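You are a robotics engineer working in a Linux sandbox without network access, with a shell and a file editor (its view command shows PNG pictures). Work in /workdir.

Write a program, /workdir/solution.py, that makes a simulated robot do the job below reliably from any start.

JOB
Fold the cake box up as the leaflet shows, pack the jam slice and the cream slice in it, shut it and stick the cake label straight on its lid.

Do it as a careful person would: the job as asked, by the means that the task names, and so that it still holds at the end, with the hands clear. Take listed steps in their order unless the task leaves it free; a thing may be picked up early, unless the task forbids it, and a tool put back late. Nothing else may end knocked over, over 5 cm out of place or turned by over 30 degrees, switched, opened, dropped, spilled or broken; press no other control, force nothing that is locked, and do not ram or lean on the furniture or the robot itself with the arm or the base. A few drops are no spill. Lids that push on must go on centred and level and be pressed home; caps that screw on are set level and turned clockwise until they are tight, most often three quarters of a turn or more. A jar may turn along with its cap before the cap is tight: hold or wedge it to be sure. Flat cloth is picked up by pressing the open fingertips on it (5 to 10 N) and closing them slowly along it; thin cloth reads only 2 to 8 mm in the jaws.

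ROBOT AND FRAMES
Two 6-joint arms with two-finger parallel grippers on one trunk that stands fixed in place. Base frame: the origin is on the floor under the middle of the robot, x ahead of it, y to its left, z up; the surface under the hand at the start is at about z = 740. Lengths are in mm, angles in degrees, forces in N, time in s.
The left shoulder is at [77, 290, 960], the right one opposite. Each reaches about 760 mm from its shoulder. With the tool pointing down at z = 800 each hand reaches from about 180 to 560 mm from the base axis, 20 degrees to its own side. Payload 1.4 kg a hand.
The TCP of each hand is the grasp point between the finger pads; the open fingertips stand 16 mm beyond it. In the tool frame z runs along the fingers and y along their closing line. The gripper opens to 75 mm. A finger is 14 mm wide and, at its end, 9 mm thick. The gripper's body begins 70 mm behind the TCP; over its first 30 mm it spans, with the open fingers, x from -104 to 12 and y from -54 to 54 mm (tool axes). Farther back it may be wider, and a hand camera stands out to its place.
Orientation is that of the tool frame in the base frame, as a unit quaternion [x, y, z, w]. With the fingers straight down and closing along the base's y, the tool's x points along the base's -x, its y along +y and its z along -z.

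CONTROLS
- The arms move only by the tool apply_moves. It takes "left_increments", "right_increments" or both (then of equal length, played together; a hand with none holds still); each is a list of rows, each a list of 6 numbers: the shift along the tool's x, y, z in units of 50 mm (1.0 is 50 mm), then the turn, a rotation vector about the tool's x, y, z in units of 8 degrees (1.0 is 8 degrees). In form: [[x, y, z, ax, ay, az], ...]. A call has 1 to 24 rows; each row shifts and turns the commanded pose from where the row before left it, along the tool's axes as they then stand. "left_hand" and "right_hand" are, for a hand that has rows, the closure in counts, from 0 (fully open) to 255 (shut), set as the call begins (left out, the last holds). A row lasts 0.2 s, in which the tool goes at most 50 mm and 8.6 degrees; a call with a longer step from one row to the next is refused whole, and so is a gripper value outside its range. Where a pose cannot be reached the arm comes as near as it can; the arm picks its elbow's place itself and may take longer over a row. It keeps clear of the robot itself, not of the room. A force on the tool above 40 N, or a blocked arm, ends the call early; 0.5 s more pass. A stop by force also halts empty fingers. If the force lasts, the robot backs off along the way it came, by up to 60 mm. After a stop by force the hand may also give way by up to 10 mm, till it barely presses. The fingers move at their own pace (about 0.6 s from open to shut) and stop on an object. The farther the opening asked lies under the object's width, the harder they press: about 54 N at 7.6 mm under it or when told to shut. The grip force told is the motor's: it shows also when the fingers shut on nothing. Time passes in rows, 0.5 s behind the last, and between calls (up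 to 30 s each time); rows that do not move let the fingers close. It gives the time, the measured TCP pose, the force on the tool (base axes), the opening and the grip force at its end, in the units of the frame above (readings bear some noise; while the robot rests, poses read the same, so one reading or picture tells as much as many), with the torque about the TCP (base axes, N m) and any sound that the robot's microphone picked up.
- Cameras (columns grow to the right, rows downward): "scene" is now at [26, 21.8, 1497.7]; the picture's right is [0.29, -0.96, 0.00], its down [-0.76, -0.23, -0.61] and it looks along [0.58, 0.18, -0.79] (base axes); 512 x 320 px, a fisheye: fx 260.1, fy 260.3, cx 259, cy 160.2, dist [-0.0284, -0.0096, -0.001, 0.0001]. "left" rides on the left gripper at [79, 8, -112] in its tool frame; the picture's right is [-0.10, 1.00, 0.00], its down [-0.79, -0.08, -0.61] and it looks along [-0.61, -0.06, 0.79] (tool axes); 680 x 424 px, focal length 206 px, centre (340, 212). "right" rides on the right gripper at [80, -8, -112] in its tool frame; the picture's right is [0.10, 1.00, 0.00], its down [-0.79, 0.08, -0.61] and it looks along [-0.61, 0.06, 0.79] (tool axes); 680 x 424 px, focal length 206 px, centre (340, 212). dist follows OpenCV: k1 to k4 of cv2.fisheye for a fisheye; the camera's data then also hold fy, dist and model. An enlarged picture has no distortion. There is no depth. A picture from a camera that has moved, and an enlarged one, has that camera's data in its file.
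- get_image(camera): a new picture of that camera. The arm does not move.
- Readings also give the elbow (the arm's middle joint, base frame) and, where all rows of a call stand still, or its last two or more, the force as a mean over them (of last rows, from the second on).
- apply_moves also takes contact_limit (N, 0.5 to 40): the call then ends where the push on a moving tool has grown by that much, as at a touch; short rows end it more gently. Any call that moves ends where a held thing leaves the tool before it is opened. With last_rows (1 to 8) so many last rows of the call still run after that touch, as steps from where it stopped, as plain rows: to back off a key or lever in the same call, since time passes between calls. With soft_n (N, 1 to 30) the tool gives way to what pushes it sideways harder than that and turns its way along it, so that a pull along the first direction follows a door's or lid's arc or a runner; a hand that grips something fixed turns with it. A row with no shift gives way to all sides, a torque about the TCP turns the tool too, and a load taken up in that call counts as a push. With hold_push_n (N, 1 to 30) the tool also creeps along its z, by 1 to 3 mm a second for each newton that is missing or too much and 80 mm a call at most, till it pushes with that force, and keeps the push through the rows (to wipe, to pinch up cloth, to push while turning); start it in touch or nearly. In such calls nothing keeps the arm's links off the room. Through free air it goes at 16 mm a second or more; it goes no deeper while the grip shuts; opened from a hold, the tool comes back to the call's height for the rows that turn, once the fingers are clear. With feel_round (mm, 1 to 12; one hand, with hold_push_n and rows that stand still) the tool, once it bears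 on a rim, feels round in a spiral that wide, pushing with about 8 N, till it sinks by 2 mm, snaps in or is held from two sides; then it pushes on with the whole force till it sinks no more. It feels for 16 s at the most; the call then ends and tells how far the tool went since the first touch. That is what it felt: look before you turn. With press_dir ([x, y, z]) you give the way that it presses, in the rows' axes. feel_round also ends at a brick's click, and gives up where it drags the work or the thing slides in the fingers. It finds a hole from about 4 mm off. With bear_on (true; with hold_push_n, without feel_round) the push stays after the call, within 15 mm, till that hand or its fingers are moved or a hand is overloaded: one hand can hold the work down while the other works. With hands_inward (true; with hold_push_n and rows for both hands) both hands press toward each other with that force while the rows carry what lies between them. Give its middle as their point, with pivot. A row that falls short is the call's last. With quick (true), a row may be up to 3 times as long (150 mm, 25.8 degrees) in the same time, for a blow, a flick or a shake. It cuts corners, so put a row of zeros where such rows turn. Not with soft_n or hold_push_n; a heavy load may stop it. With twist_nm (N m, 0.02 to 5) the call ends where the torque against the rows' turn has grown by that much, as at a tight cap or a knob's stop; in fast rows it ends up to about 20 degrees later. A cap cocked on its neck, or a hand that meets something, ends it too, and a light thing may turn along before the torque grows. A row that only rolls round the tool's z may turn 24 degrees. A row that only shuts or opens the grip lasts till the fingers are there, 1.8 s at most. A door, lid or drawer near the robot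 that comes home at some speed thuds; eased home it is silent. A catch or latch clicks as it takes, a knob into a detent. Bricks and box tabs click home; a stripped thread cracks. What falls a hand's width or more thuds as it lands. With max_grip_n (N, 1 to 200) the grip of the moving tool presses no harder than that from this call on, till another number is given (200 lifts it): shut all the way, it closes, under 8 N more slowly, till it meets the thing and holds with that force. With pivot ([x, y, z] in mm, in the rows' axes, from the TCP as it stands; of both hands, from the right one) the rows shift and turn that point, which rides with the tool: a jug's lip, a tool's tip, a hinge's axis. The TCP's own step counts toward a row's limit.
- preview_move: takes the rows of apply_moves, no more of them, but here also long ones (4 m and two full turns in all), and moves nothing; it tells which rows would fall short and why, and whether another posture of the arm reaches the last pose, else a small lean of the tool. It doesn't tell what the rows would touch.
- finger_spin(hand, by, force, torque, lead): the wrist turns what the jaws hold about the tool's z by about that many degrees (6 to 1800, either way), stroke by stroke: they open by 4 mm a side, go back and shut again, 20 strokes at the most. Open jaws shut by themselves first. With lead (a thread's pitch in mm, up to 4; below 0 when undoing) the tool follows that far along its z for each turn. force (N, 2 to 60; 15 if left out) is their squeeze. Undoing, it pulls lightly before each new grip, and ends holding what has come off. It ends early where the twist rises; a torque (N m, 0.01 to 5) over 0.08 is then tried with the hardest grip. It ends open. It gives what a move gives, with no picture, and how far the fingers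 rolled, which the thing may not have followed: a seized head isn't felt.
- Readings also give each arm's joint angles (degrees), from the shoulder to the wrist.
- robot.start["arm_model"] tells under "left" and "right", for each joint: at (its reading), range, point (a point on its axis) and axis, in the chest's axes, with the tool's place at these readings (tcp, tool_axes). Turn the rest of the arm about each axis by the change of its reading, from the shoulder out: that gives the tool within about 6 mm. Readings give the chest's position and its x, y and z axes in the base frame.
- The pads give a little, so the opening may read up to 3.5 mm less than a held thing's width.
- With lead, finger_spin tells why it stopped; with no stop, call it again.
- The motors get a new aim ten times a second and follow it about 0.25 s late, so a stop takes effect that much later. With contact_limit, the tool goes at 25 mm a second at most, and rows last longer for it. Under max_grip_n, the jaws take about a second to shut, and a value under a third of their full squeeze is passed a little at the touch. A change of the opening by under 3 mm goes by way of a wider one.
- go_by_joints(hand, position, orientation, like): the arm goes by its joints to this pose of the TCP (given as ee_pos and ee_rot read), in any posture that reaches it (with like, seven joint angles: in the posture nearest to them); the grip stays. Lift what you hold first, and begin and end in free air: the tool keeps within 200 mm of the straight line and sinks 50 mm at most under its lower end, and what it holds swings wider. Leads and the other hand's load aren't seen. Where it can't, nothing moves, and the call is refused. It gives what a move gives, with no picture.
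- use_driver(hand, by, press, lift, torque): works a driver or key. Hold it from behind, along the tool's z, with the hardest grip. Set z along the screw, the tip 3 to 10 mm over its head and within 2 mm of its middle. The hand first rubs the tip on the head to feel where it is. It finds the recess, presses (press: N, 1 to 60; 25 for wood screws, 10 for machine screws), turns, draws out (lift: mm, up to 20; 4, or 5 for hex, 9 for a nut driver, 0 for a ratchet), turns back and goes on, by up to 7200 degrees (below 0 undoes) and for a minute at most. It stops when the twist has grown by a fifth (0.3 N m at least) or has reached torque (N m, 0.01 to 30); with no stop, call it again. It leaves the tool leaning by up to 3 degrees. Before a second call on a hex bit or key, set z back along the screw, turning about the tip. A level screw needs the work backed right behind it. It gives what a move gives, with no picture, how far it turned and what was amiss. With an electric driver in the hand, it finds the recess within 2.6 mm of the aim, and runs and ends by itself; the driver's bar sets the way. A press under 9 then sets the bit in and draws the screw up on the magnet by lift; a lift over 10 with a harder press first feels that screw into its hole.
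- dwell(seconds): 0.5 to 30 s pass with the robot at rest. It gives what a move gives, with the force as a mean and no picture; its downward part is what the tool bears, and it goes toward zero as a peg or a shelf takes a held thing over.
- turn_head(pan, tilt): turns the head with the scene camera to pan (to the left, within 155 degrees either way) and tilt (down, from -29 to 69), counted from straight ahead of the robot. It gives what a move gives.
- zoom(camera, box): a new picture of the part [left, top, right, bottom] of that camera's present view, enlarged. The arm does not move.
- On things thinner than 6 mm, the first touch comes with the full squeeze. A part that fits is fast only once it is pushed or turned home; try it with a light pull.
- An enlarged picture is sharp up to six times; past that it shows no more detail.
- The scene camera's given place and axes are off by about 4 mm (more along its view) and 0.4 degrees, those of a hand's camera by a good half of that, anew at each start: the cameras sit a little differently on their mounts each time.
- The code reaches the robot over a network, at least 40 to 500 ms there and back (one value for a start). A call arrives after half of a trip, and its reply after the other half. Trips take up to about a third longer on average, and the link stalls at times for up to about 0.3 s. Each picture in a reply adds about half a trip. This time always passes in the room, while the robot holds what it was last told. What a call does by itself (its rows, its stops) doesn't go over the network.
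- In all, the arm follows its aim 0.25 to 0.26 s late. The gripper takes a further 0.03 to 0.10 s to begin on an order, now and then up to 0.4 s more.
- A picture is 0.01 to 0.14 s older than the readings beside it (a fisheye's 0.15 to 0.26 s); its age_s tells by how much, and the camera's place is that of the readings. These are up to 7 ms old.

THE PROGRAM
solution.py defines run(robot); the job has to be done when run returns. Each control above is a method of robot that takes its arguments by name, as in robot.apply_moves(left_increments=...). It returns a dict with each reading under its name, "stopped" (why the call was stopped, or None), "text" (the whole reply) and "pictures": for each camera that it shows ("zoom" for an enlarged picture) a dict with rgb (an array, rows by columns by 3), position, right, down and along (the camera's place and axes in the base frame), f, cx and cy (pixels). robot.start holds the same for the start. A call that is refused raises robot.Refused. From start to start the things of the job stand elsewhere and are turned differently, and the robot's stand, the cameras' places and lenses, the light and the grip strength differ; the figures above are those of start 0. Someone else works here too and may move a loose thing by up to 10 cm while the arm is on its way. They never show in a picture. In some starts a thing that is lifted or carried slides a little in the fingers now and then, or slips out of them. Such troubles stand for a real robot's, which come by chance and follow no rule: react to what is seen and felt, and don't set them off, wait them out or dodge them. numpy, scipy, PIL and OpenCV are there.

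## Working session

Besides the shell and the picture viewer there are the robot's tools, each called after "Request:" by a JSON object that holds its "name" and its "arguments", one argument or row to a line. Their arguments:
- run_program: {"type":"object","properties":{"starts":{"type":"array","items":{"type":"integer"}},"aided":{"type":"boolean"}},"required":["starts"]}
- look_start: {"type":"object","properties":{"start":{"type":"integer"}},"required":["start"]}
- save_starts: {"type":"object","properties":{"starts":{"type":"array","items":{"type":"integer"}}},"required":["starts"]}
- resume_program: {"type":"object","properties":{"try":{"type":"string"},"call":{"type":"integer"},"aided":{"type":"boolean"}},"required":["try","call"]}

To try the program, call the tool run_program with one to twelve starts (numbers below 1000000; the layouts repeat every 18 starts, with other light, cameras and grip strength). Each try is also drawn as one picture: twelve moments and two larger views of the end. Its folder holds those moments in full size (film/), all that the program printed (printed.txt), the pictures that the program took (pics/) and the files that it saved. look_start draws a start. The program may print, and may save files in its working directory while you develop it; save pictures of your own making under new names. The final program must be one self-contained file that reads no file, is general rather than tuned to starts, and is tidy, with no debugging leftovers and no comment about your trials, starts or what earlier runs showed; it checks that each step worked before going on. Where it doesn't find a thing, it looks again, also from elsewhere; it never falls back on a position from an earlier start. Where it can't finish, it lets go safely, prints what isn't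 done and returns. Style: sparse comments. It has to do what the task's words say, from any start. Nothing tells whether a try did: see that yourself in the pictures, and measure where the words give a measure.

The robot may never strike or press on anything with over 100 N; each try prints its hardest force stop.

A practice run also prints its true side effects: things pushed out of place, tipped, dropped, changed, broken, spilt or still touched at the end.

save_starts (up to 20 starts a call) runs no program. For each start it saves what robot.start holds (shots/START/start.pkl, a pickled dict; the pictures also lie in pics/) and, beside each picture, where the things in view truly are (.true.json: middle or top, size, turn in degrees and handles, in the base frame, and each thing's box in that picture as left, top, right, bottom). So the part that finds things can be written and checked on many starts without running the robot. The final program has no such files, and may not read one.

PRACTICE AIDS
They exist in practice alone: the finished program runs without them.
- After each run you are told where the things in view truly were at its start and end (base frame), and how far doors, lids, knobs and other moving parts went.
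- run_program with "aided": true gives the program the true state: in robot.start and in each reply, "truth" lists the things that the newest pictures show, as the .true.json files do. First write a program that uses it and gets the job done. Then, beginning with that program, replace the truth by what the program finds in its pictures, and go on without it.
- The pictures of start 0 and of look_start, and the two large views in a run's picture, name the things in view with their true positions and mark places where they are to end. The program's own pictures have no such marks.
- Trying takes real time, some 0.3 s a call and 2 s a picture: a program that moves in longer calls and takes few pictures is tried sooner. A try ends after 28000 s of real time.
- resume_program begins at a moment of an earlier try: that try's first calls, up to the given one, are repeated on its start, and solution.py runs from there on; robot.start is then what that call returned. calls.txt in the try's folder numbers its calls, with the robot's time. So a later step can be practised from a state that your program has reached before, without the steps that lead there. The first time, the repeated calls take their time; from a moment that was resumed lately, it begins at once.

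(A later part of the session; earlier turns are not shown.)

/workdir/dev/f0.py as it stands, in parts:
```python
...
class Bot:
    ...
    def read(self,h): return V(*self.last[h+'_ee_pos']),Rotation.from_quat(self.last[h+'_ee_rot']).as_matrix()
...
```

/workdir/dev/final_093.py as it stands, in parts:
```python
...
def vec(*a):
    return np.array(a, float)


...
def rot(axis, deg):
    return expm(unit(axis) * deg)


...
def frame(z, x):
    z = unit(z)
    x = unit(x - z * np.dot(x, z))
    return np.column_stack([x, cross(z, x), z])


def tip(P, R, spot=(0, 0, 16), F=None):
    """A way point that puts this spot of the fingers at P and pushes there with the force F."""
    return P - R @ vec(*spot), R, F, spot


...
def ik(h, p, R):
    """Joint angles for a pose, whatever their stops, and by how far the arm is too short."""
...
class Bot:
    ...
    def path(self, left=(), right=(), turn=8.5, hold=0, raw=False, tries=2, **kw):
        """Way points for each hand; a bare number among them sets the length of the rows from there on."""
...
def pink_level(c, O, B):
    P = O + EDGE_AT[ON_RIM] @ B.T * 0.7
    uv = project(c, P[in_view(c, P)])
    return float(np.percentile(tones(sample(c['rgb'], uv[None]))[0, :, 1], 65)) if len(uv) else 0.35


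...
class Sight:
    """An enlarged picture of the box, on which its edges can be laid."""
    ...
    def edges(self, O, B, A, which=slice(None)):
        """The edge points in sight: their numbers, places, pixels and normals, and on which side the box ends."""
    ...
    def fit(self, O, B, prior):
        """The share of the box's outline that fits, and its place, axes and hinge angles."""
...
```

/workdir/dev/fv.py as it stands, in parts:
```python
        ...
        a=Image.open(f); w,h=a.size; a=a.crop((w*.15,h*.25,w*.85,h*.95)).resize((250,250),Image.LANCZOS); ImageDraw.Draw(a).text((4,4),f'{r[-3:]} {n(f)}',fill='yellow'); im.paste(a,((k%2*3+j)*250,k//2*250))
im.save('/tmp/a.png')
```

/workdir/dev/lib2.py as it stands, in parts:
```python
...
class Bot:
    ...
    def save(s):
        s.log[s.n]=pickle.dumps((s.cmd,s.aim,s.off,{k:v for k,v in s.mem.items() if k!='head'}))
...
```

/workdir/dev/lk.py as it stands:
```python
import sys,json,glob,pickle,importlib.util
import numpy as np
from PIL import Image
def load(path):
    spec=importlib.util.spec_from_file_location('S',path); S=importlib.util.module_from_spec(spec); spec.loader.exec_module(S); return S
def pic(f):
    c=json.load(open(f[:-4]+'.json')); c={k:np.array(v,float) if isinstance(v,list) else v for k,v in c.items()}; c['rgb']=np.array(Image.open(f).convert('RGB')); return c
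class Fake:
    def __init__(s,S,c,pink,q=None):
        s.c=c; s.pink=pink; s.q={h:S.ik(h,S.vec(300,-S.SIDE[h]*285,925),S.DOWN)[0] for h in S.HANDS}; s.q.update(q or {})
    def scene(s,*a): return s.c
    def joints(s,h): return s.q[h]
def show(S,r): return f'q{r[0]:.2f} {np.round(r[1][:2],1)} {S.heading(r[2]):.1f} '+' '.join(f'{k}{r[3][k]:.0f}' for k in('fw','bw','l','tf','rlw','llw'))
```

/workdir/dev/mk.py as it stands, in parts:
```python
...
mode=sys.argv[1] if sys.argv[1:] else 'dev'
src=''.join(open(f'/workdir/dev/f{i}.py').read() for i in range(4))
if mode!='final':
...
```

```bash
cd /workdir; cat > /tmp/t2.py <<'E'
import sys; sys.path.insert(0,'/workdir/dev')
from lk import *
import cv2
S=load('/workdir/dev/final_093.py')
M=pickle.load(open('/workdir/runs/090_start112/marks.pkl','rb')); marks=M[0]
pr=[m for m in marks if m[0]==403][0][2]
P='/workdir/runs/096_start220/pics/'
print([f.split('/')[-1] for f in sorted(glob.glob(P+'*.png'))[:16]])
for f in sorted(glob.glob(P+'*_zoom.png'))[:3]: print(f[-12:],S.pink_level(pic(f),S.vec(460,22,740),S.rot(S.Z,-63)))
pink=S.pink_level(pic(sorted(glob.glob(P+'*_zoom.png'))[0]),S.vec(460,22,740),S.rot(S.Z,-63))
c=pic(P+'442_zoom.png'); B=S.rot(S.Z,-90)
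s=S.Sight(Fake(S,c,pink),None)
R=[s.fit(S.vec(x,y,740),B,pr) for x in(370,385,400) for y in(40,55,70)]
for r in R: print(show(S,r))
r=max(R,key=lambda r:r[0]); ims=[]
def draw(s,r):
    a=cv2.resize(s.c['rgb'],None,fx=1.5,fy=1.5)
    for p in s.edges(*r[1:])[2]: cv2.circle(a,(p*1.5).astype(int).tolist(),1,(0,255,0),-1)
    return a
ims=[draw(s,r),cv2.resize(np.dstack([s.pink*255,s.hidden*255,s.pink*255]).astype(np.uint8),None,fx=1.5,fy=1.5)]
O1,B1=r[1],r[2]; U,V=B1.T[:2]
for x in(372,378,383,390):
    O2=S.vec(x,*O1[1:]); Rr=S.rot(V,42)@S.frame(-S.Z,U); w=S.tip(O2+B1@S.vec(42,-46,28),Rr)
    s=S.Sight(Fake(S,pic(P+'453_zoom.png'),pink,{'right':S.ik('right',*w[:2])[0]}),None); r=s.fit(O2,B1,pr); print('  held',x,show(S,r))
    if x==372: ims+=[draw(s,r)]
Image.fromarray(np.hstack(ims)).resize((1500,500)).save('/tmp/a.png')
E
python3 /tmp/t2.py
```

```text
['000_left.png', '000_right.png', '000_scene.png', '003_scene.png', '004_zoom.png', '005_zoom.png', '007_right.png', '010_right.png', '012_right.png', '015_right.png', '017_right.png', '021_left.png', '023_left.png', '026_left.png', '028_left.png', '031_left.png']
004_zoom.png 0.2578291893005371
005_zoom.png 0.25714540481567383
033_zoom.png 0.2584829330444336
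q0.30 [376.7  48.3] -91.6 fw87 bw86 l-63 tf44 rlw104 llw100
q0.30 [375.7  50.4] -90.8 fw87 bw85 l-67 tf47 rlw99 llw104
q0.00 [377.4  81.2] -91.5 fw87 bw86 l-57 tf46 rlw98 llw90
q0.35 [385.6  49.6] -90.8 fw92 bw91 l-81 tf46 rlw101 llw101
q0.35 [385.7  49.9] -90.9 fw92 bw91 l-81 tf46 rlw101 llw101
q0.00 [386.   80.4] -90.7 fw92 bw91 l-58 tf46 rlw98 llw90
q0.96 [411.1  49.7] -90.8 fw66 bw85 l-66 tf44 rlw102 llw98
q0.96 [411.1  49.8] -90.8 fw66 bw85 l-66 tf44 rlw102 llw98
q0.23 [410.9  77.3] -90.9 fw67 bw84 l-66 tf43 rlw104 llw90
  held 372 q0.34 [376.9  54.9] -91.6 fw92 bw91 l-65 tf46 rlw106 llw101
  held 378 q0.33 [377.2  54.5] -90.8 fw93 bw92 l-72 tf47 rlw106 llw100
  held 383 q0.34 [381.2  54.2] -90.5 fw89 bw87 l-66 tf46 rlw107 llw100
  held 390 q0.94 [401.8  56.6] -90.7 fw67 bw84 l-66 tf43 rlw108 llw98
```

View /tmp/a.png

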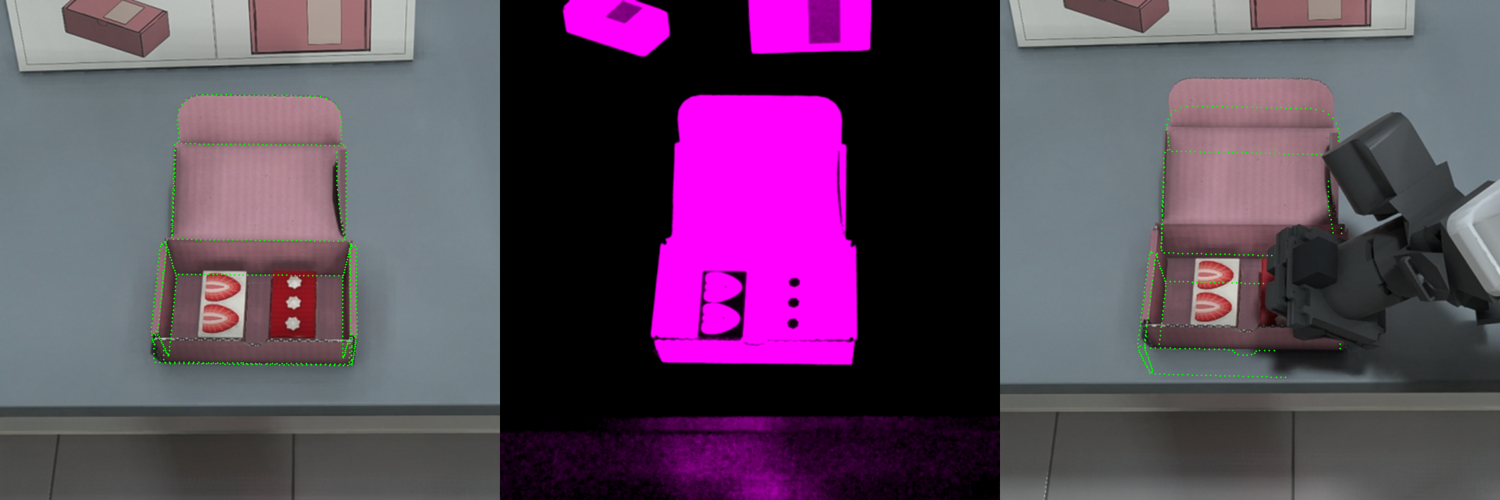

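```bash
cd /workdir; cat > /tmp/t3.py <<'E'
import sys; sys.path.insert(0,'/workdir/dev')
from lk import *
S=load('/workdir/dev/final_093.py')
M=pickle.load(open('/workdir/runs/090_start112/marks.pkl','rb')); marks=M[0]
pr=[m for m in marks if m[0]==403][0][2]
P='/workdir/runs/096_start220/pics/'; pink=.258
s=S.Sight(Fake(S,pic(P+'519_zoom.png'),pink),None)
R=[s.fit(S.vec(x,y,740),S.rot(S.Z,-75),pr) for x in(360,370,380) for y in(105,112)]
for r in R: print(show(S,r))
for f in('442','453'):
    c=pic(P+f+'_zoom.png'); print(f,c['cx'],c['cy'],c['f'],c['position'])
B1=S.rot(S.Z,-90.8); U,V=B1.T[:2]
for x in range(378,408,3):
    O2=S.vec(x,50,740); Rr=S.rot(V,42)@S.frame(-S.Z,U); w=S.tip(S.vec(398,54,740)+B1@S.vec(42,-46,28),Rr)
    s=S.Sight(Fake(S,pic(P+'453_zoom.png'),pink,{'right':S.ik('right',*w[:2])[0]}),None); r=s.fit(O2,B1,pr); print('  held',x,show(S,r))
E
python3 /tmp/t3.py; grep -h -A1 " held fw" runs/089_*/log.txt runs/090_*/log.txt runs/091_*/log.txt | grep -B1 "LOOK" | grep -v "^--" | paste - - | grep "bw=8" | sed 's/  */ /g' | cut -c1-150 | tail -50
```

```text
q0.96 [371.5 109.3] -74.8 fw67 bw85 l-67 tf43 rlw104 llw101
q0.97 [371.4 109.2] -74.8 fw67 bw85 l-67 tf43 rlw104 llw101
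q0.98 [371.8 109.2] -74.8 fw86 bw85 l-67 tf44 rlw104 llw101
q0.98 [371.8 109.3] -74.8 fw86 bw85 l-67 tf44 rlw104 llw101
q0.98 [371.8 109.2] -74.8 fw86 bw85 l-67 tf44 rlw104 llw101
q0.98 [371.8 109.3] -74.8 fw86 bw85 l-67 tf44 rlw104 llw101
442 320.9 321.6 943.1 [  18.9    0.  1486.2]
453 320.6 297.4 946.7 [ 1.8800e+01 -1.0000e-01  1.4862e+03]
  held 378 q0.30 [379.   54.4] -90.5 fw91 bw88 l-69 tf48 rlw107 llw100
  held 381 q0.32 [380.8  54.1] -90.4 fw89 bw87 l-66 tf46 rlw107 llw100
  held 384 q0.32 [381.3  54.2] -90.5 fw89 bw87 l-66 tf46 rlw107 llw100
  held 387 q0.63 [391.7  55.5] -90.9 fw79 bw80 l-50 tf33 rlw108 llw99
  held 390 q0.94 [401.9  56.6] -90.7 fw67 bw84 l-66 tf43 rlw108 llw99
  held 393 q0.95 [403.   56.7] -90.6 fw86 bw85 l-67 tf43 rlw108 llw99
  held 396 q0.95 [403.   56.7] -90.6 fw86 bw85 l-67 tf43 rlw108 llw99
  held 399 q0.94 [403.   56.7] -90.6 fw86 bw85 l-67 tf43 rlw108 llw99
  held 402 q0.94 [403.   56.7] -90.6 fw86 bw85 l-67 tf43 rlw108 llw99
  held 405 q0.94 [403.   56.7] -90.7 fw86 bw86 l-67 tf43 rlw108 llw99
414 668 held fw=88 bw=84 | 357 -5 -87.0 [-38 -41 32] [-1 -1 -5]	415 LOOK q0.82 [-0.7 -0.2] 0.9 tf47-5 rlw97+9 llw96+5 lwt89+4 liw90-4
317 543 held fw=87 bw=87 | 408 -14 -89.0 [ 45 -46 27] [ 1 1 -10]	318 LOOK q0.91 [-0.6 -0.8] -0.0 rlw100+14 riw89-5
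435 721 held fw=89 bw=84 | 384 -21 -89.0 [-42 -44 29] [ 1 2 -4]	436 LOOK q0.96 [ 0.9 -0.2] 0.1 tf46-4 riw89-6 llw98+4 liw89-4
320 531 held fw=88 bw=86 | 369 -15 -89.0 [ 44 -49 28] [ 0 4 -10]	321 LOOK q0.85 [-0.5 -0.9] 0.3 rlw100+13 rwt88+5 riw91-6
429 688 held fw=90 bw=84 | 355 -21 -89.0 1 [-39 -43 32] [ 1 1 -6]	430 LOOK q0.95 [ 0.3 -0. ] 0.2 tilt1 tf46-5 rlw100+4 rwt88+4 riw91-7 llw98+4
310 528 held fw=88 bw=87 | 374 39 -87.0 [ 46 -52 25] [-1 4 -9]	311 LOOK q0.88 [-0.1 -0.4] 0.3 tf47-4
421 691 held fw=88 bw=84 | 355 45 -88.0 [ 41 -42 31] [-1 2 -5]	422 LOOK q0.89 [-0.3 0.6] 0.6 rlw99+5
310 507 held fw=88 bw=87 | 365 -11 -90.0 [ 46 -48 27] [ 0 1 -9]	311 LOOK q0.89 [ 0.1 -0.9] -0.3 rlw98+11 riw89-4
418 664 held fw=89 bw=84 | 361 -23 -90.0 [-36 -40 32] [-2 -1 -4]	419 LOOK q0.93 [-0.1 -0.6] 0.6 fw89-20 tf45-4 rlw96+11 riw89-4
323 555 held fw=87 bw=87 | 402 -16 -90.0 [ 46 -47 28] [ -1 6 -11]	324 LOOK q0.92 [-0.9 -0.4] 0.3 rlw101+15
432 720 held fw=89 bw=85 | 378 -25 -90.0 [-42 -45 28] [ 0 0 -4]	433 LOOK q0.95 [-0.7 -0. ] 0.3 tf44-4 riw88-4
308 545 held fw=87 bw=88 | 386 52 -91.0 [ 46 -48 28] [ -2 3 -11]	309 LOOK q0.94 [-0.3 -0.5] 0.1 rlw101+7 riw88-4
417 713 held fw=88 bw=84 | 373 64 -91.0 [ 38 -40 33] [ 0 1 -5]	418 LOOK q0.95 [-1.2 0.5] -0.3 tf45-4 rlw99+9 riw88-4 liw89-4
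306 495 held fw=87 bw=87 | 397 -12 -91.0 [ 48 -49 26] [-1 4 -9]	307 LOOK q0.85 [-0.7 0.1] 0.3 rlw99+5 llw98-6
416 651 held fw=90 bw=85 | 383 -15 -90.0 [-38 -41 33] [ 0 0 -5]	417 LOOK q0.95 [ 0.6 -0.3] 0.4 fw90-22 tf46-4 llw94+5 lwt97-4
308 512 held fw=87 bw=87 | 401 16 -89.0 [ 45 -47 27] [ 0 2 -9]	309 LOOK q0.95 [-1. -0.7] -0.0 rlw100+7 llw100-4 lwt76+4 liw7-4
421 672 held fw=89 bw=85 | 388 7 -89.0 1 [-40 -40 31] [ 0 -1 -5]	422 LOOK q0.88 [-0.3 -1.5] -0.5 tilt1 fw89-21 l-65+4 tf46-5 llw92+5
318 661 held fw=87 bw=87 | 360 -13 -88.0 [ 47 -47 27] [-1 3 -9]	319 LOOK q0.88 [-1.1 -0.4] -0.6 l-65+4 tf44-4 rlw102+12
297 577 held fw=88 bw=87 | 409 -11 -89.0 [ 47 -47 26] [-2 4 -8]	298 LOOK q0.94 [-0.9 1.5] -1.1 rlw101+14 lwt77+5 liw7-5
407 767 held fw=88 bw=85 | 389 -18 -89.0 [-40 -41 32] [ 0 0 -6]	408 LOOK q0.96 [-0.6 1.9] -0.9 rlw101-6 riw87-4 llw93+4
302 545 held fw=87 bw=85 | 392 50 -88.0 [ 45 -48 28] [ -1 4 -10]	303 LOOK q0.96 [-0.7 0. ] 0.1 rlw101+11 riw89-4
412 718 held fw=89 bw=84 | 383 58 -89.0 2 [ 38 -37 34] [-1 1 -5]	413 LOOK q0.63 [ 0.7 -10.1] 0.7 tilt2 fw89-11 bw84-4 l-64+12 tf44-19 rlw99+8 riw89-4
306 514 held fw=87 bw=87 | 379 -14 -86.0 [ 47 -47 27] [ 0 3 -10]	307 LOOK q0.88 [-0.6 0.8] 0.0 rlw100+14
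416 678 held fw=88 bw=85 | 357 -18 -85.0 [-41 -40 30] [ 1 1 -4]	417 LOOK q0.90 [-1.3 -0.4] 0.1 fw88-18 tf46-4 rlw98+12 llw95+6
309 514 held fw=87 bw=87 | 379 4 -89.0 [ 47 -46 28] [ -1 3 -10]	310 LOOK q0.88 [-0.9 0.9] 0.2 rlw98+11 riw89-4 lwt73+5 liw7-4
418 673 held fw=88 bw=84 | 357 1 -89.0 [-40 -40 31] [ 0 0 -5]	419 LOOK q0.93 [0.1 0.1] 0.0 fw88-19 tf45-4 riw89-5 llw96+5
307 502 held fw=86 bw=87 | 387 -16 -87.0 [ 47 -46 27] [ 0 3 -10]	308 LOOK q0.87 [-0.6 -0.4] -0.8 rlw100+5
418 662 held fw=87 bw=84 | 357 -23 -88.0 [-41 -42 30] [ 1 2 -5]	419 LOOK q0.96 [-0.2 0.1] -0.8 llw97+4
312 557 held fw=87 bw=87 | 378 -10 -86.0 [ 46 -47 27] [ -1 3 -10]	313 LOOK q0.76 [-0.8 -1.1] 0.1 rlw100+13 riw89-4 lwt73+6 liw8-6
422 728 held fw=90 bw=84 | 351 -18 -86.0 [-40 -45 30] [ 0 2 -5]	423 LOOK q0.90 [-0.8 -0.4] 0.8 tf45-4 rlw98+12 riw89-4 llw94+6
312 567 held fw=87 bw=88 | 371 -15 -89.0 [ 47 -47 26] [-2 6 -9]	313 LOOK q0.85 [-0.5 -0. ] -0.4 l-66+4 rlw101+13 riw89-5
422 743 held fw=88 bw=84 | 357 -20 -89.0 [-41 -41 30] [ 0 0 -5]	423 LOOK q0.92 [-0.4 -0.3] -0.2 fw88-18 tf45-4 rlw101-6 riw89-5
297 500 held fw=87 bw=88 | 379 1 -84.0 [ 46 -48 27] [ 0 2 -9]	298 LOOK q0.81 [-0.6 0.2] -0.1 rlw100+9 lwt74+5 liw8-5
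426 689 held fw=88 bw=84 | 357 -5 -85.0 [-42 -41 30] [ 1 0 -5]	427 LOOK q0.81 [-0.1 -0.6] 0.4 tf43-4 rlw96+11
317 506 held fw=87 bw=87 | 384 -12 -89.0 [ 46 -48 27] [ -1 7 -11]	318 LOOK q0.77 [-1. -0.5] -0.2 tf46-4 rlw100+13 rwt89+4 riw90-6 lwt76+64 liw1+18
426 662 held fw=88 bw=84 | 368 -19 -89.0 [-40 -42 30] [-1 0 -4]	427 LOOK q0.95 [ 0.8 -0.1] -0.2 tf46-4 riw90-6 llw97+4
319 674 held fw=87 bw=87 | 373 -10 -88.0 [ 44 -48 27] [ 0 4 -10]	320 LOOK q0.85 [-0.8 -1. ] 0.0 rlw99+14
427 880 held fw=89 bw=85 | 357 -19 -88.0 [-39 -42 31] [-1 -1 -4]	428 LOOK q0.95 [-0.7 -1.6] -0.1 fw89-19 tf45-5 rlw97+13 riw88-4
314 509 held fw=87 bw=87 | 367 -10 -92.0 [ 47 -46 28] [ -1 1 -11]	315 LOOK q0.81 [-1.1 0. ] 0.2 rlw100+11 lwt72+4
423 657 held fw=88 bw=84 | 353 -12 -93.0 [-41 -44 29] [ 0 -1 -5]	424 LOOK q0.94 [0.1 0.2] 0.5 rlw100-6 riw88-4 llw94+4
304 517 held fw=87 bw=87 | 406 -16 -88.0 [ 46 -48 28] [ 0 4 -10]	305 LOOK q0.87 [-1.1 -0.3] -0.4 rlw100+16 riw89-4 lwt75+4 liw8-4
413 678 held fw=89 bw=84 | 381 -24 -89.0 [-41 -44 30] [ 0 0 -5]	414 LOOK q0.97 [-0.5 -0.6] 0.3 riw88-4
318 611 held fw=87 bw=87 | 398 52 -91.0 [ 46 -47 28] [ -2 5 -10]	319 LOOK q0.96 [-0. -0.1] -0.5 rlw101+15 rwt89+4
431 805 held fw=90 bw=84 | 386 56 -92.0 1 [ 39 -39 33] [-1 0 -5]	432 LOOK q0.93 [-0.7 0.3] -0.2 tilt1 tf46-5 rlw101+8 rwt89+4 liw90-4
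315 581 held fw=87 bw=87 | 366 -14 -90.0 [ 46 -46 28] [ 1 1 -10]	316 LOOK q0.86 [-1.1 -0.5] -0.7 rlw99+13 rwt88+4 riw91-6
425 762 held fw=89 bw=84 | 351 -18 -90.0 [-42 -46 28] [ 0 1 -3]	426 LOOK q0.96 [-0.2 0.5] -0.2 riw90-7 llw97+4
322 506 held fw=87 bw=87 | 372 -14 -90.0 [ 47 -47 27] [ -2 5 -10]	323 LOOK q0.87 [-0.3 -0. ] -0.4 rlw100+13 rwt88+5 riw91-6 lwt74+5 liw7-4
441 667 held fw=88 bw=84 | 357 -18 -90.0 [-40 -41 32] [ 0 -1 -5]	442 LOOK q0.93 [0.3 0.6] -0.4 fw88-19 tf46-4 riw91-7 llw97+5
308 527 held fw=88 bw=86 | 384 -2 -85.0 [ 47 -53 24] [ 0 6 -9]	309 LOOK q0.86 [-0.4 -0.1] -0.6 tf44-4 rlw100+12
418 692 held fw=89 bw=84 | 354 -12 -85.0 [-41 -43 29] [ 0 0 -4]	419 LOOK q0.96 [0.1 0.2] 0.1 tf44-4 rlw97+12 llw97+5
```

```bash
cd /workdir; python3 - <<'E'
s=open('dev/lk2.py').read()
s=s.replace("        q={h:S.ik","        r=hist[max(k for k in hist if k<=n and 'left_ee_pos' in hist[k][4])][4]\n        q={h:S.ik")
open('dev/lk2.py','w').write(s)
E
time python3 dev/lk2.py 089 090 091
cat > /tmp/t4.py <<'E'
import pickle,numpy as np
np.set_printoptions(precision=1,suppress=True,linewidth=200)
R=[x for r in pickle.load(open('/tmp/lk2.pkl','rb')) if not isinstance(r,tuple) for x in r]
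print(len(R),'looks',sum(len(x[4])>1 for x in R),'below .85')
for d,n,tag,g,res in R:
    e=np.hypot(*res[0][1:3]); alt=max(res[2:],key=lambda r:r[0]) if len(res)>1 else None
    if e>3.5 or abs(res[0][3])>2.5 or (alt and alt[0]>res[0][0]+.07):
        print(d,n,tag,g,'q%.2f'%res[0][0],np.array(res[0][1:]),*(('alt q%.2f'%alt[0],np.array(alt[1:])) if alt else()))
import collections
T=collections.defaultdict(list)
for d,n,tag,g,res in R: T[tag].append((res[0][0],np.hypot(*g)))
for t,v in T.items(): v=np.array(v); print(t,len(v),'q min/5%%/med %.2f %.2f %.2f'%(v[:,0].min(),*np.percentile(v[:,0],[5,50])),'guess err 50/95/max',np.percentile(v[:,1],[50,95,100]))
E
python3 /tmp/t4.py
```

```text
Still running in the background as job /tmp/bash_jobs.1000/7835e9ee5f88 (pid 14631).
```

```bash
cd /workdir; grep -n "def hold_front" -A12 dev/f2.py | cut -c1-330; cat dev/f3.py | cut -c1-260; sed -n 1040,1194p solution.py
```

```text
190:def hold_front(b,h,u,lean=39,down=9,angle=88,x=None):
191-    """Takes the front wall and presses the box down by it; with x, draws the box there first."""
192-    if h in b.exits: return
193-    U,Vv=look(b,*HANDS)[1:]; start=min(b.A['fw'],90); s=SIDE[h]; touch(b,'fw'); tell(b,'fw','bw')
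194-    def f(a,back=0,down=0):
195-        R=rot(U,90-a)@rot(Vv,s*lean)@frame(-Z,s*U)
196-        return tip(b.O+b.B@V(s*u,-46-28*cosd(a),28*sind(a))-R[:,2]*back+Z*back*.3,R,F=-Z*down)
197-    b.go(h,f(start,65),f(start,32),gap=30); b.settle(h); unmoved(b); peek(b,h); b.go(h,15,f(start)); b.grip(h,0,30)
198-    if x: b.O=V(x,*b.O[1:]); start=angle; touch(b,*PANELS); b.go(h,20,f(start)); b.settle(h,2); touch(b,'fw')
199-    b.exits[h]=([f(87)],24,[f(86,35),f(86,70)]); b.expect(fw=(87,2.5)); b.go(h,10,f(start,0,4),f(angle,0,down),turn=4); touch(b,fw=angle-2); st(b,'held',h)
200-def finger_depth(R,n,height):
201-    """How far the shut fingers stand out from their tip's middle along n, up to this height above it."""
202-    P=V(*[(x,y*(8+.3*d),-d) for d in range(0,50,3) for x in(7.5,-7.5-.84*d) for y in(1,-1)])@R.T
'# ---- the job'
def back_off(b):
    """Lets go with both hands, the working one first, and moves them aside."""
    for h in sorted(HANDS,key=lambda h:h in b.exits):
        with suppress(Upset,b.robot.Refused):
            p,R=b.pose(h)
            if h in b.exits: release(b,h)
            elif p[2]<TABLE+150: b.go(h,(p,R)); b.grip(h,b.gap(h)+22); b.go(h,20,(p-R[:,2]*40,R),(p-R[:,2]*40+Z*40,R))
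    for h in HANDS:
        with suppress(Upset,b.robot.Refused): b.aside(h)
def attempt(b,step,*args):
    for _ in range(3):
        before=dict(b.prior); note('==',step.__name__,*[a for a in args if np.isscalar(a)])
        try: return step(b,*args)
        except(Upset,b.robot.Refused) as upset: trouble=str(upset); dev_upset(b,step,upset)
        '# the hinges now stand somewhere between where they were and where they should be'
        for hinge,(mean,spread) in b.prior.items(): b.prior[hinge]=((2*mean+before[hinge][0])/3,max(spread,abs(mean-before[hinge][0])/3.5))
        back_off(b)
    raise Undone(trouble)
def fold_box(b):
    attempt(b,calibrate)
    for name in(LABEL,*SLICES): attempt(b,locate,name)
    stops=stages(b); first=first_hand(b); second=OTHER[first]; moves=[(first,SIDE[first])]
    if b.B[0,1]<0:
        '# the lid points at the robot: each hand turns the blank half of the way'
        stops.insert(0,(np.maximum(stops[1][0],(380,-np.inf,0)),0)); second='left'; moves=[('left',1),('right',1)]
    room=free_room(b,stops,(first,second)); note(stops,first)
    for name in sorted(SLICES,key=lambda n:b.things[n][0][0]): attempt(b,make_room,name,*room)
    attempt(b,side_flap,first,-18 if b.O[0]>345 else 18)
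    for move,stop in zip(moves,stops): attempt(b,slide_box,*move,stop)
    attempt(b,side_flap,second,18)
    for h in('right','left'): attempt(b,lid_wing,h)
    attempt(b,slide_box,'right',1,stops[-2])
    for step in(start_front,tuck_flap,back_wall,front_wall): attempt(b,step)
    attempt(b,slide_box,'right',1,stops[-1])
    for h in('right','left'): attempt(b,ear,h,'b'); attempt(b,ear,h,'f'); attempt(b,side_wall,h)
    attempt(b,wing_in,'left'); back_off(b)
def pack_slices(b):
    for name,u in zip(SLICES,(33,-31)): attempt(b,pack,name,u)
def shut_box(b): attempt(b,wing_in,'right'); attempt(b,shut_lid)
def label_box(b): attempt(b,lay_label); attempt(b,press_label)
def run(robot):
    b=Bot(robot); parts={'folding the box':fold_box,'packing the slices':pack_slices,'shutting the box':shut_box,'sticking the label on':label_box}
    try:
        for name in list(parts): parts[name](b); del parts[name]
    except Exception as trouble: print(f'Not done: {", ".join(parts)} ({trouble})')
    back_off(b)
def side_flap(b, h, v):
    """Creases the inner wall on this hand's side; it then stands upright and serves as a handle."""
    W, U, V = look(b, *HANDS)
    k = np.sign(V[0])
    U, V = U * k, V * k
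    s = SIDE[h]
    g = OTHER[h]
    end = 'r' if s * k > 0 else 'l'
    R = frame(-Z, -V)
    L = 55.3
    b.move(**{h: tip(W(k * s * 215, k * v, 110), R), g: tip(W(k * s * 20, k * v, 110), rot(V, -s * 30) @ R)})
    pin(b, g, W(k * s * 98, k * v, 1.5), rot(V, -s * 48) @ R, 11, s)
    b.expect(**{end + 'wt': (70, 30), end + 'iw': (4, 8)})
    shut_jaws, wide, half = (arc(W(k * s * 138, k * v, 0), s * U, -V, spot) for spot in (-8, 29, 24))
    a = 41
    lift(b, h, shut_jaws, L, (a, L, 0, 30, 4.5))
    for _ in range(3):
        short = TABLE + 34 - b.at(h)[2]
        if short < 1.2:
            break
        a += 1.6 * short
        against(b, h, 8, shut_jaws(a, L, 0, 34, 4))
    against(b, h, 15, shut_jaws(27, L + 13, 0, 18))
    # the inner finger keeps the outer wall down, so that the right crease takes the bend
    b.go(h, 25, wide(0, L + 10, 22, 6), wide(0, L + 10, 5, 2.5), gap=58)
    b.settle(h)
    meet = ((0, L + 8, 0, 2.2, 0, 4), (0, L, 0, 2.2, 2, 4), (0, L, 0, 2.2, 6, 3), (0, L, 0, 2.2, 6, 3))
    rise = ((18, L, 0, 20, 4.5), (24, 54, 0, 32, 3.5), (30, 52, 0, 44, 2.5), (37, 46, 0, 53, 1.5))
    against(b, h, 8, *[wide(*p) for p in meet], 5, wide(6, L, 0, 4, 6), wide(12, L, 0, 11, 5), 8,
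        *[wide(*p) for p in rise], turn=6)
    b.go(h, 8, half(42, 32, 0, 55, 1.5, 0, 1), half(44, 18, 0, 55, 2, 0, 2), gap=48)
    over = ((62, 19, 0, 55, -1, 0, 2.5), (85, 22, 0, 55, -1.5, 0, 2.5), (104, 25, 0, 55, -1.5, 0, 3),
        (120, 26, 0, 55, -1.5, 0, 3), (129, 26, 0, 57, -1, 0, 3))
    b.go(h, 8, *[half(*p) for p in over])
    b.go(h, 15, shut_jaws(132, 36, 0, 56, 0, 0, 3), gap=0)
    b.go(h, 8, shut_jaws(144, 31, 0, 48, 0, 0, 4), shut_jaws(155, 26, 0, 42, 0, 0, 6))
    b.go(h, 15, *[shut_jaws(*p) for p in ((140, 28, 0, 42), (110, 32, 0, 38), (70, 45, 0, 30))], 30,
        shut_jaws(65, 90, 0, 20))
    release(b, g)
    confirm(b, *HANDS, **{end + 'wt': 48})


def lid_wing(b, h):
    W, U, V = look(b, *HANDS)
    s = SIDE[h]
    g = OTHER[h]
    hinge = h[0] + 'lw'
    R = rot(V, -s * 35) @ rot(U, 12) @ frame(-Z, -V)
    f = arc(W(s * 77.3, 148, 0), s * U, -V)
    r = 34
    b.move(**{h: f(0, 52, 70), g: tip(W(-s * 5, 123, 80), R)})
    pin(b, g, W(s * 4, 123, 1.5), R, 12, s)
    b.expect(**{hinge: (90, 35)})
    rise = ((45, 44, 0, 26, 5, 0, 0.5), (58, 44, 0, 35, 4, 0, 1), (70, 42, 0, 35, 3, 0, 1.5), (85, 38, 0, 35, 2, 0, 2),
        (100, r, 0, 33, 1, 0, 2))
    lift(b, h, f, 44.1, *rise, push=6)
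    b.go(h, 8, f(120, r, 0, 30, 0, 0, 2), f(145, r, 0, 33, 0, 0, 3), f(163, r, 2, 33, 0, 4))
    force = 4
    for _ in range(3):
        high = b.at(h)[2] - TABLE - 5.6
        if high < 1:
            break
        force += 1.5 + 0.3 * high
        b.go(h, 8, f(167, r, 2, 33, 0, force), hold=1)
    b.go(h, 15, f(130, r, 0, 30), f(85, r + 3, 0, 20), 30, f(75, 75, 0, 10))
    release(b, g)
    confirm(b, *HANDS, **{hinge: 74})


def start_front(b):
    """Raises the front wall a little; it is creased hard once the back wall is done."""
    W, U, V = look(b, *HANDS)
    f = arc(W(-22, -46, 0), -V, -U)
    R = rot(U, -35) @ frame(-Z, -U)
    b.move(left=tip(W(-22, 40, 100), R), right=f(0, 60, 90))
    pin(b, 'left', W(-22, 22, 1.5), R, 16, 1)
    b.expect(fw=(40, 18), lfe=(-10, 10), rfe=(-10, 10))
    lift(b, 'right', f, 52, (45, 52, 0, 28, 6, 0, 1), (58, 52, 0, 40, 4, 0, 2), (70, 48, 0, 42, 3, 0, 3),
        (78, 45, 0, 42, 1, 0, 4))
    b.go('right', 15, f(50, 50, 0, 42), f(30, 64, 0, 35), 30, f(50, 100, 0, 10))
    release(b, 'left')
    confirm(b, *HANDS, fw=22)


def tuck_flap(b):
    W, U, V = look(b, *HANDS)
    f = arc(W(-22, 187.6, 0), V, -U)
    R = frame(-Z, -U)
    b.move(left=f(0, 55, 65), right=tip(W(-22, -10, 85), rot(U, 20) @ R))
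    pin(b, 'right', W(-22, 138, 1.5), rot(U, 35) @ R, 16, -1)
    b.expect(tf=(50, 22))
    rise = ((45, 46, 0, 26, 6, 0, 1), (58, 46, 0, 35, 4, 0, 2), (70, 44, 0, 35, 3, 0, 3), (85, 40, 0, 35, 2, 0, 4),
        (100, 36, 0, 33, 1, 0, 5), (112, 35, 0, 30, 0, 0, 6))
    lift(b, 'left', f, 46.4, *rise)
    b.go('left', 12, f(80, 38, 0, 25), f(45, 44, 0, 25), 25, f(40, 80, 5, 25))
    release(b, 'right')
    confirm(b, *HANDS, tf=28)


def back_wall(b):
    """Leads the lid by its tuck flap so that the back wall creases hard and the lid stays bent back."""
    W, U, V = look(b, *HANDS)
    h = 'left'
    R = frame(-Z, -U)
    start = np.cumsum([b.A[n] for n in ('bw', 'l', 'tf')])
    e = slant(V)

    def f(wall, lid, flap, push=0, onward=0, r=22):
        P = W(-22, 46, 0.7) + 52 * e(wall) + 89.6 * e(lid) + r * e(flap)
        return tip(P, rot(U, flap - 90) @ rot(V, -15) @ R, F=-push * e(lid) + onward * e(lid + 90))

    def lead(*way):
        against(b, h, 18, *[f(*p) for p in way], share=0.5, turn=7)

    b.move(left=f(*start, r=85), right=tip(W(-22, -10, 105), rot(U, 20) @ R))
    pin(b, 'right', W(-26, -16, 1.5), rot(U, 33) @ R, 18, -1)
    b.go(h, f(*start, r=62), gap=24)
    b.settle(h)
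    b.go(h, 15, f(*start))
    b.grip(h, 0, 35)
    b.expect(bw=(72, 20), l=(-58, 15), tf=(46, 8), lbe=(-22, 12), rbe=(-22, 12))
    if start[0] < 30:
        lead((15, 22, 60, -2, 1), (35, 47, 72, -2, 1), (58, 70, 88, -2, 1), (78, 88, 96, -1, 1))
        lead((65, 65, 82, -1, 0), (45, 35, 55, 0, -1), (35, 12, 36, 2, -1))
        lead((48, 2, 36, 5))
    lead((65, 0, 45, 6), (90, 8, 55, 7, -1), (112, 22, 66, 8, -1))
    lead((135, 40, 74, 9, -1), (155, 50, 78, 11, -1))
    lead(*[(165, 56, 76, 14, 0)] * 3)
    lead((155, 50, 80, 7), (135, 40, 84, 4), (112, 22, 92, 2), (95, 0, 100, 2))
    lead((92, 20, 100), (90, 45, 100, 0, 1))
    b.grip(h, 30)
    b.go(h, f(90, 40, 95, r=65))
    release(b, 'right')
    confirm(b, *HANDS, bw=60)


def front_wall(b):
    W, U, V = look(b, *HANDS)
    a = max(b.A['fw'], 25)
    h = 'right'
    f = arc(W(-32, -46, 0), -V, -U)
    R = rot(U, -9) @ frame(-Z, -U)
    over = [tip(W(-62, v, z), rot(V, -12) @ R) for v, z in ((120, 170), (40, 165))]
    b.path(left=[*over, tip(W(-32, 14, 105), R)], right=[f(a - 12, 75, 10, 48)])
    pin(b, 'left', W(-32, 24, 1.5), R, 16, 1, 105)
    b.exits['left'][2].extend(over[::-1])
    b.expect(fw=(85, 15), lfe=(-32, 8), rfe=(-32, 8))
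    b.go(h, 15, f(a - 12, 52, 0, 48), 8, f(a, 44, 0, 48, 0, 0, 1), f(max(a, 65), 41, 0, 48, 0, 0, 3),
        f(95, 40, 0, 48, 0, 0, 5), f(120, 40, 0, 48, 0, 0, 6))
    b.go(h, 8, f(145, 40, 0, 46, 0, 0, 7), f(170, 40, 6, 44, 0, 8), f(170, 40, 6, 44, 0, 14), hold=2)
    b.go(h, 15, f(160, 40, 6, 44, 0, 5), f(130, 40, 0, 46), f(85, 42, 0, 46), 30, f(75, 80, 0, 40))
    release(b, 'left')
    confirm(b, *HANDS, fw=76)
```

```bash
cat /tmp/bash_jobs.1000/7835e9ee5f88/stdout | cut -c1-170
```

```text
[]
1231 looks 243 below .85
089_start3 431 tuck_in [ -9.8 -11.1] q0.73 [-2.1 -5.6 -0.5] alt q0.96 [-0.9  0.4 -0.2]
090_start112 413 tuck_in [  8.3 -12.7] q0.63 [  0.7 -10.1   0.7] alt q0.93 [-0.7 -0.5  0.7]
side_flap 35 q min/5%/med 0.82 0.84 0.90 guess err 50/95/max [0. 0. 1.]
confirm 561 q min/5%/med 0.65 0.80 0.89 guess err 50/95/max [ 1.1  6.6 16. ]
slide_box 110 q min/5%/med 0.72 0.80 0.84 guess err 50/95/max [ 4.7  9.8 53.9]
ear 70 q min/5%/med 0.74 0.77 0.88 guess err 50/95/max [1.5 4.1 4.9]
hold_back 35 q min/5%/med 0.77 0.79 0.90 guess err 50/95/max [2.3 3.3 3.5]
wing_in 69 q min/5%/med 0.68 0.74 0.90 guess err 50/95/max [0.8 1.6 2.3]
pack 76 q min/5%/med 0.85 0.86 0.95 guess err 50/95/max [1.  3.8 5.6]
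bring_over 103 q min/5%/med 0.84 0.87 0.95 guess err 50/95/max [0.7 1.6 2.2]
shut_lid 34 q min/5%/med 0.84 0.86 0.96 guess err 50/95/max [0.8 1.2 1.2]
tuck_in 68 q min/5%/med 0.63 0.82 0.95 guess err 50/95/max [ 8.6 14.2 19.6]
take_label 36 q min/5%/med 0.91 0.92 0.95 guess err 50/95/max [0.6 2.  2.4]
press_label 34 q min/5%/med 0.88 0.92 0.94 guess err 50/95/max [0.9 2.1 7.7]
```

```bash
cd /workdir; cat > /tmp/t5.py <<'E'
import sys; sys.path.insert(0,'/workdir/dev')
from lk import *
S=load('/workdir/dev/final_093.py')
marks=pickle.load(open('/workdir/runs/090_start112/marks.pkl','rb'))[0]
pr=[m for m in marks if m[0]==477][0][2]
P='/workdir/runs/096_start213/pics/'
pink=S.pink_level(pic(P+'004_zoom.png'),S.vec(453,-2,740),S.rot(S.Z,-122)); print(pink)
pr0=[m for m in marks if m[0]==403][0][2]
s=S.Sight(Fake(S,pic(P+'486_zoom.png'),pink),None); print('held',show(S,max([s.fit(S.vec(x,-20,740),S.rot(S.Z,-90),pr0) for x in(380,390)],key=lambda r:r[0])))
s=S.Sight(Fake(S,pic(P+'554_zoom.png'),pink),None)
for x in(386,392,398):
  for y in(-26,-20):
    for yaw in(-90,-87):
      a=s.fit(S.vec(x,y,740),S.rot(S.Z,yaw),pr); c=s.fit(S.vec(x,y,740),S.rot(S.Z,yaw),{**pr,'l':(93,8),'tf':(84,8)})
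      print(x,y,yaw,show(S,a),'|',show(S,c))
E
python3 /tmp/t5.py
```

```text
0.3270430564880371
held q0.85 [388.8 -18.7] -91.9 fw87 bw86 l-69 tf42 rlw94 llw92
386 -26 -90 q0.97 [382.4 -19.8] -93.1 fw88 bw84 l99 tf76 rlw88 llw88 | q0.97 [382.4 -19.8] -93.1 fw88 bw84 l99 tf76 rlw88 llw88
386 -26 -87 q0.96 [382.4 -19.7] -93.1 fw88 bw84 l99 tf111 rlw88 llw88 | q0.96 [382.4 -19.8] -93.1 fw88 bw84 l99 tf76 rlw88 llw88
386 -20 -90 q0.97 [382.4 -19.7] -93.1 fw88 bw84 l99 tf76 rlw88 llw88 | q0.97 [382.4 -19.8] -93.1 fw88 bw84 l99 tf76 rlw88 llw88
386 -20 -87 q0.97 [382.4 -19.7] -93.1 fw88 bw84 l99 tf76 rlw88 llw88 | q0.97 [382.4 -19.7] -93.1 fw88 bw84 l99 tf76 rlw88 llw88
392 -26 -90 q0.97 [382.4 -19.8] -93.1 fw95 bw84 l99 tf76 rlw88 llw88 | q0.97 [382.5 -19.7] -93.1 fw95 bw84 l99 tf76 rlw88 llw88
392 -26 -87 q0.96 [382.5 -19.8] -93.1 fw95 bw84 l99 tf76 rlw88 llw88 | q0.97 [382.5 -19.7] -93.1 fw95 bw84 l99 tf76 rlw88 llw88
392 -20 -90 q0.97 [382.5 -19.7] -93.1 fw95 bw84 l99 tf76 rlw88 llw88 | q0.97 [382.5 -19.6] -93.1 fw95 bw84 l99 tf76 rlw88 llw88
392 -20 -87 q0.97 [382.5 -19.7] -93.1 fw95 bw84 l99 tf76 rlw88 llw88 | q0.97 [382.5 -19.6] -93.1 fw95 bw84 l99 tf76 rlw88 llw88
398 -26 -90 q0.97 [382.4 -19.7] -93.1 fw95 bw84 l99 tf76 rlw88 llw88 | q0.97 [382.5 -20.1] -93.1 fw95 bw84 l99 tf76 rlw88 llw88
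398 -26 -87 q0.95 [382.5 -20.5] -93.1 fw95 bw84 l99 tf76 rlw88 llw88 | q0.95 [382.5 -20.5] -93.1 fw95 bw84 l99 tf76 rlw88 llw88
398 -20 -90 q0.97 [382.5 -19.7] -93.1 fw95 bw84 l99 tf76 rlw88 llw88 | q0.97 [382.5 -19.6] -93.1 fw95 bw84 l99 tf76 rlw88 llw88
398 -20 -87 q0.97 [382.5 -19.7] -93.1 fw95 bw84 l99 tf76 rlw88 llw88 | q0.97 [382.4 -19.7] -93.1 fw95 bw84 l99 tf76 rlw88 llw88
```

```bash
cd /workdir; cat > /tmp/t6.py <<'E'
import sys; sys.path.insert(0,'/workdir/dev')
from lk import *
S=load('/workdir/dev/final_093.py')
marks=pickle.load(open('/workdir/runs/090_start112/marks.pkl','rb'))[0]
pr=[m for m in marks if m[0]==477][0][2]
P='/workdir/runs/096_start213/pics/'; rng=np.random.default_rng(0)
for k in range(40):
    s=S.Sight(Fake(S,pic(P+'554_zoom.png'),.327+rng.normal()*.015),None)
    O=S.vec(389,-19,740)+rng.normal(size=3)*(1.5,1.5,0); B=S.rot(S.Z,-92+rng.normal()*.5); p={**pr,'bw':(rng.uniform(83,88),2.5)}
    a=s.fit(O,B,p)
    if a[3]['l']<85: print(k,show(S,a),'|',show(S,s.fit(O,B,{**p,'l':(93,8),'tf':(84,8)})))
E
python3 /tmp/t6.py; grep -h -A1 " shut fw" runs/089_*/log.txt runs/090_*/log.txt runs/091_*/log.txt | grep LOOK | cut -c1-110
```

```text
23 q0.96 [382.1 -19.8] -93.1 fw88 bw84 l71 tf106 rlw85 llw87 | q0.97 [382.1 -19.7] -93.1 fw88 bw83 l101 tf75 rlw88 llw88
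33 q0.96 [382.5 -20.1] -93.1 fw88 bw84 l80 tf69 rlw85 llw85 | q0.97 [382.4 -19.6] -93.1 fw95 bw84 l99 tf76 rlw88 llw88
490 LOOK q0.94 [-0.7  0.7] -0.5  tf85-7 rlw96-8 llw93-5
505 LOOK q0.95 [ 0. -0.] -0.1  fw85+11 tf80-5 rlw100-12 rwt90+5 llw100-12
508 LOOK q0.97 [-0.3  0.3] -0.4  fw87+8 tf81-5 rlw98-10 riw89-4
480 LOOK q0.95 [ 1. -0.] 0.2  fw86+10 tf81-5 rlw97-9 llw97-9
490 LOOK q0.95 [0.7 0. ] 0.2  fw86+10 tf80-5 rlw98-10 riw88-4 llw97-9 liw90-4
474 LOOK q0.97 [-0.7 -0.8] -0.0  fw87+8 tf82-5 rlw100-12 llw96-8
501 LOOK q0.96 [-0.4  0.9] 0.1  fw87+8 tf81-4 rlw97-9 llw95-7
481 LOOK q0.94 [0.2 0.3] -0.2  fw86+9 tf81-5 rlw100-12 llw96-8
502 LOOK q0.92 [0.  0.3] -0.2  tf82-5 rlw98-10 llw96-8 liw88-4
480 LOOK q0.96 [-0.8  0.4] 0.0  fw86+10 tf81-5 rlw97-9 llw96-8 lwt89+5
501 LOOK q0.97 [0.5 0.6] 0.6  fw87+9 tf80-5 rlw100-12 riw89-4 llw98-10
495 LOOK q0.97 [ 0.2 -0.1] 0.1  fw87+9 tf80-4 rlw100-12 rwt88+5 riw91-6 llw98-10
488 LOOK q0.97 [0.5 0.6] 0.4  fw86+9 tf80-5 rlw99-11 rwt91+4 llw96-8
482 LOOK q0.96 [ 0.7 -0.1] 0.5  fw86+10 tf81-5 rlw96-8 riw89-4 llw100-12
497 LOOK q0.97 [ 0.2 -0.1] -0.3  fw87+8 tf81-5 rlw100-12 llw101-13
485 LOOK q0.97 [-0.1  0.3] -0.1  fw86+10 tf81-5 rlw98-12 riw88-4 llw96-8 liw89-4
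480 LOOK q0.95 [ 0.4 -0.4] -0.3  fw86+9 tf82-5 rlw95-7 llw94-6 lwt97-4
484 LOOK q0.96 [-0.5 -0.1] -0.3  tf82-4 rlw99-11 llw92-4 lwt91+5
469 LOOK q0.97 [-1.   1.7] -0.7  fw86+9 tf81-5 rlw101-13 llw93-5
477 LOOK q0.95 [-0.4 -0. ] 0.8  tf80-5 rlw99-11 rwt90+5 llw98-10
486 LOOK q0.95 [0.7 0.6] 0.3  fw86+9 tf81-5 rlw98-10 llw95-7
480 LOOK q0.95 [-0.3  0.8] -0.1  fw86+10 tf81-5 rlw98-10 riw89-4 llw96-8
485 LOOK q0.96 [0.3 1. ] -0.7  fw86+10 tf81-4 rlw100-12 llw97-9
495 LOOK q0.95 [ 0.2 -0.6] 0.4  fw87+7 tf82-5 rlw98-10 riw89-4 llw93-5
490 LOOK q0.94 [-0.4  1.1] -0.3  fw86+10 tf81-5 rlw100-12 riw89-4 llw100-12
488 LOOK q0.97 [-0.1  0.2] 0.2  fw86+10 tf80-5 rlw96-8 llw100-12
497 LOOK q0.97 [ 0.4 -1.1] -0.1  fw86+10 tf80-6 rlw100-12 rwt90+4 riw90-5 llw97-9
492 LOOK q0.97 [-0.5 -0.3] 0.3  fw86+9 tf81-5 rlw97-9 llw98-10
492 LOOK q0.97 [-0.1  0.9] -0.5  fw86+9 tf81-5 rlw100-12 rwt91+5 llw94-6
478 LOOK q0.97 [-0.1 -0.2] 0.2  fw88+7 tf81-5 rlw98-10 llw100-12
492 LOOK q0.96 [-0.2  1.1] 0.3  fw87+8 tf81-5 rlw101-17 rwt89+5 llw98-10 liw90-4
493 LOOK q0.96 [0.6 0.8] 0.2  fw88+7 tf82-5 rlw99-11 rwt89+4 riw90-6 llw97-9
508 LOOK q0.95 [-0.5  0.8] 0.6  fw86+10 tf80-4 rlw100-12 rwt89+5 riw90-6 llw97-9
484 LOOK q0.96 [ 0.7 -0. ] -0.2  fw87+9 tf81-5 rlw97-9 llw97-9
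```

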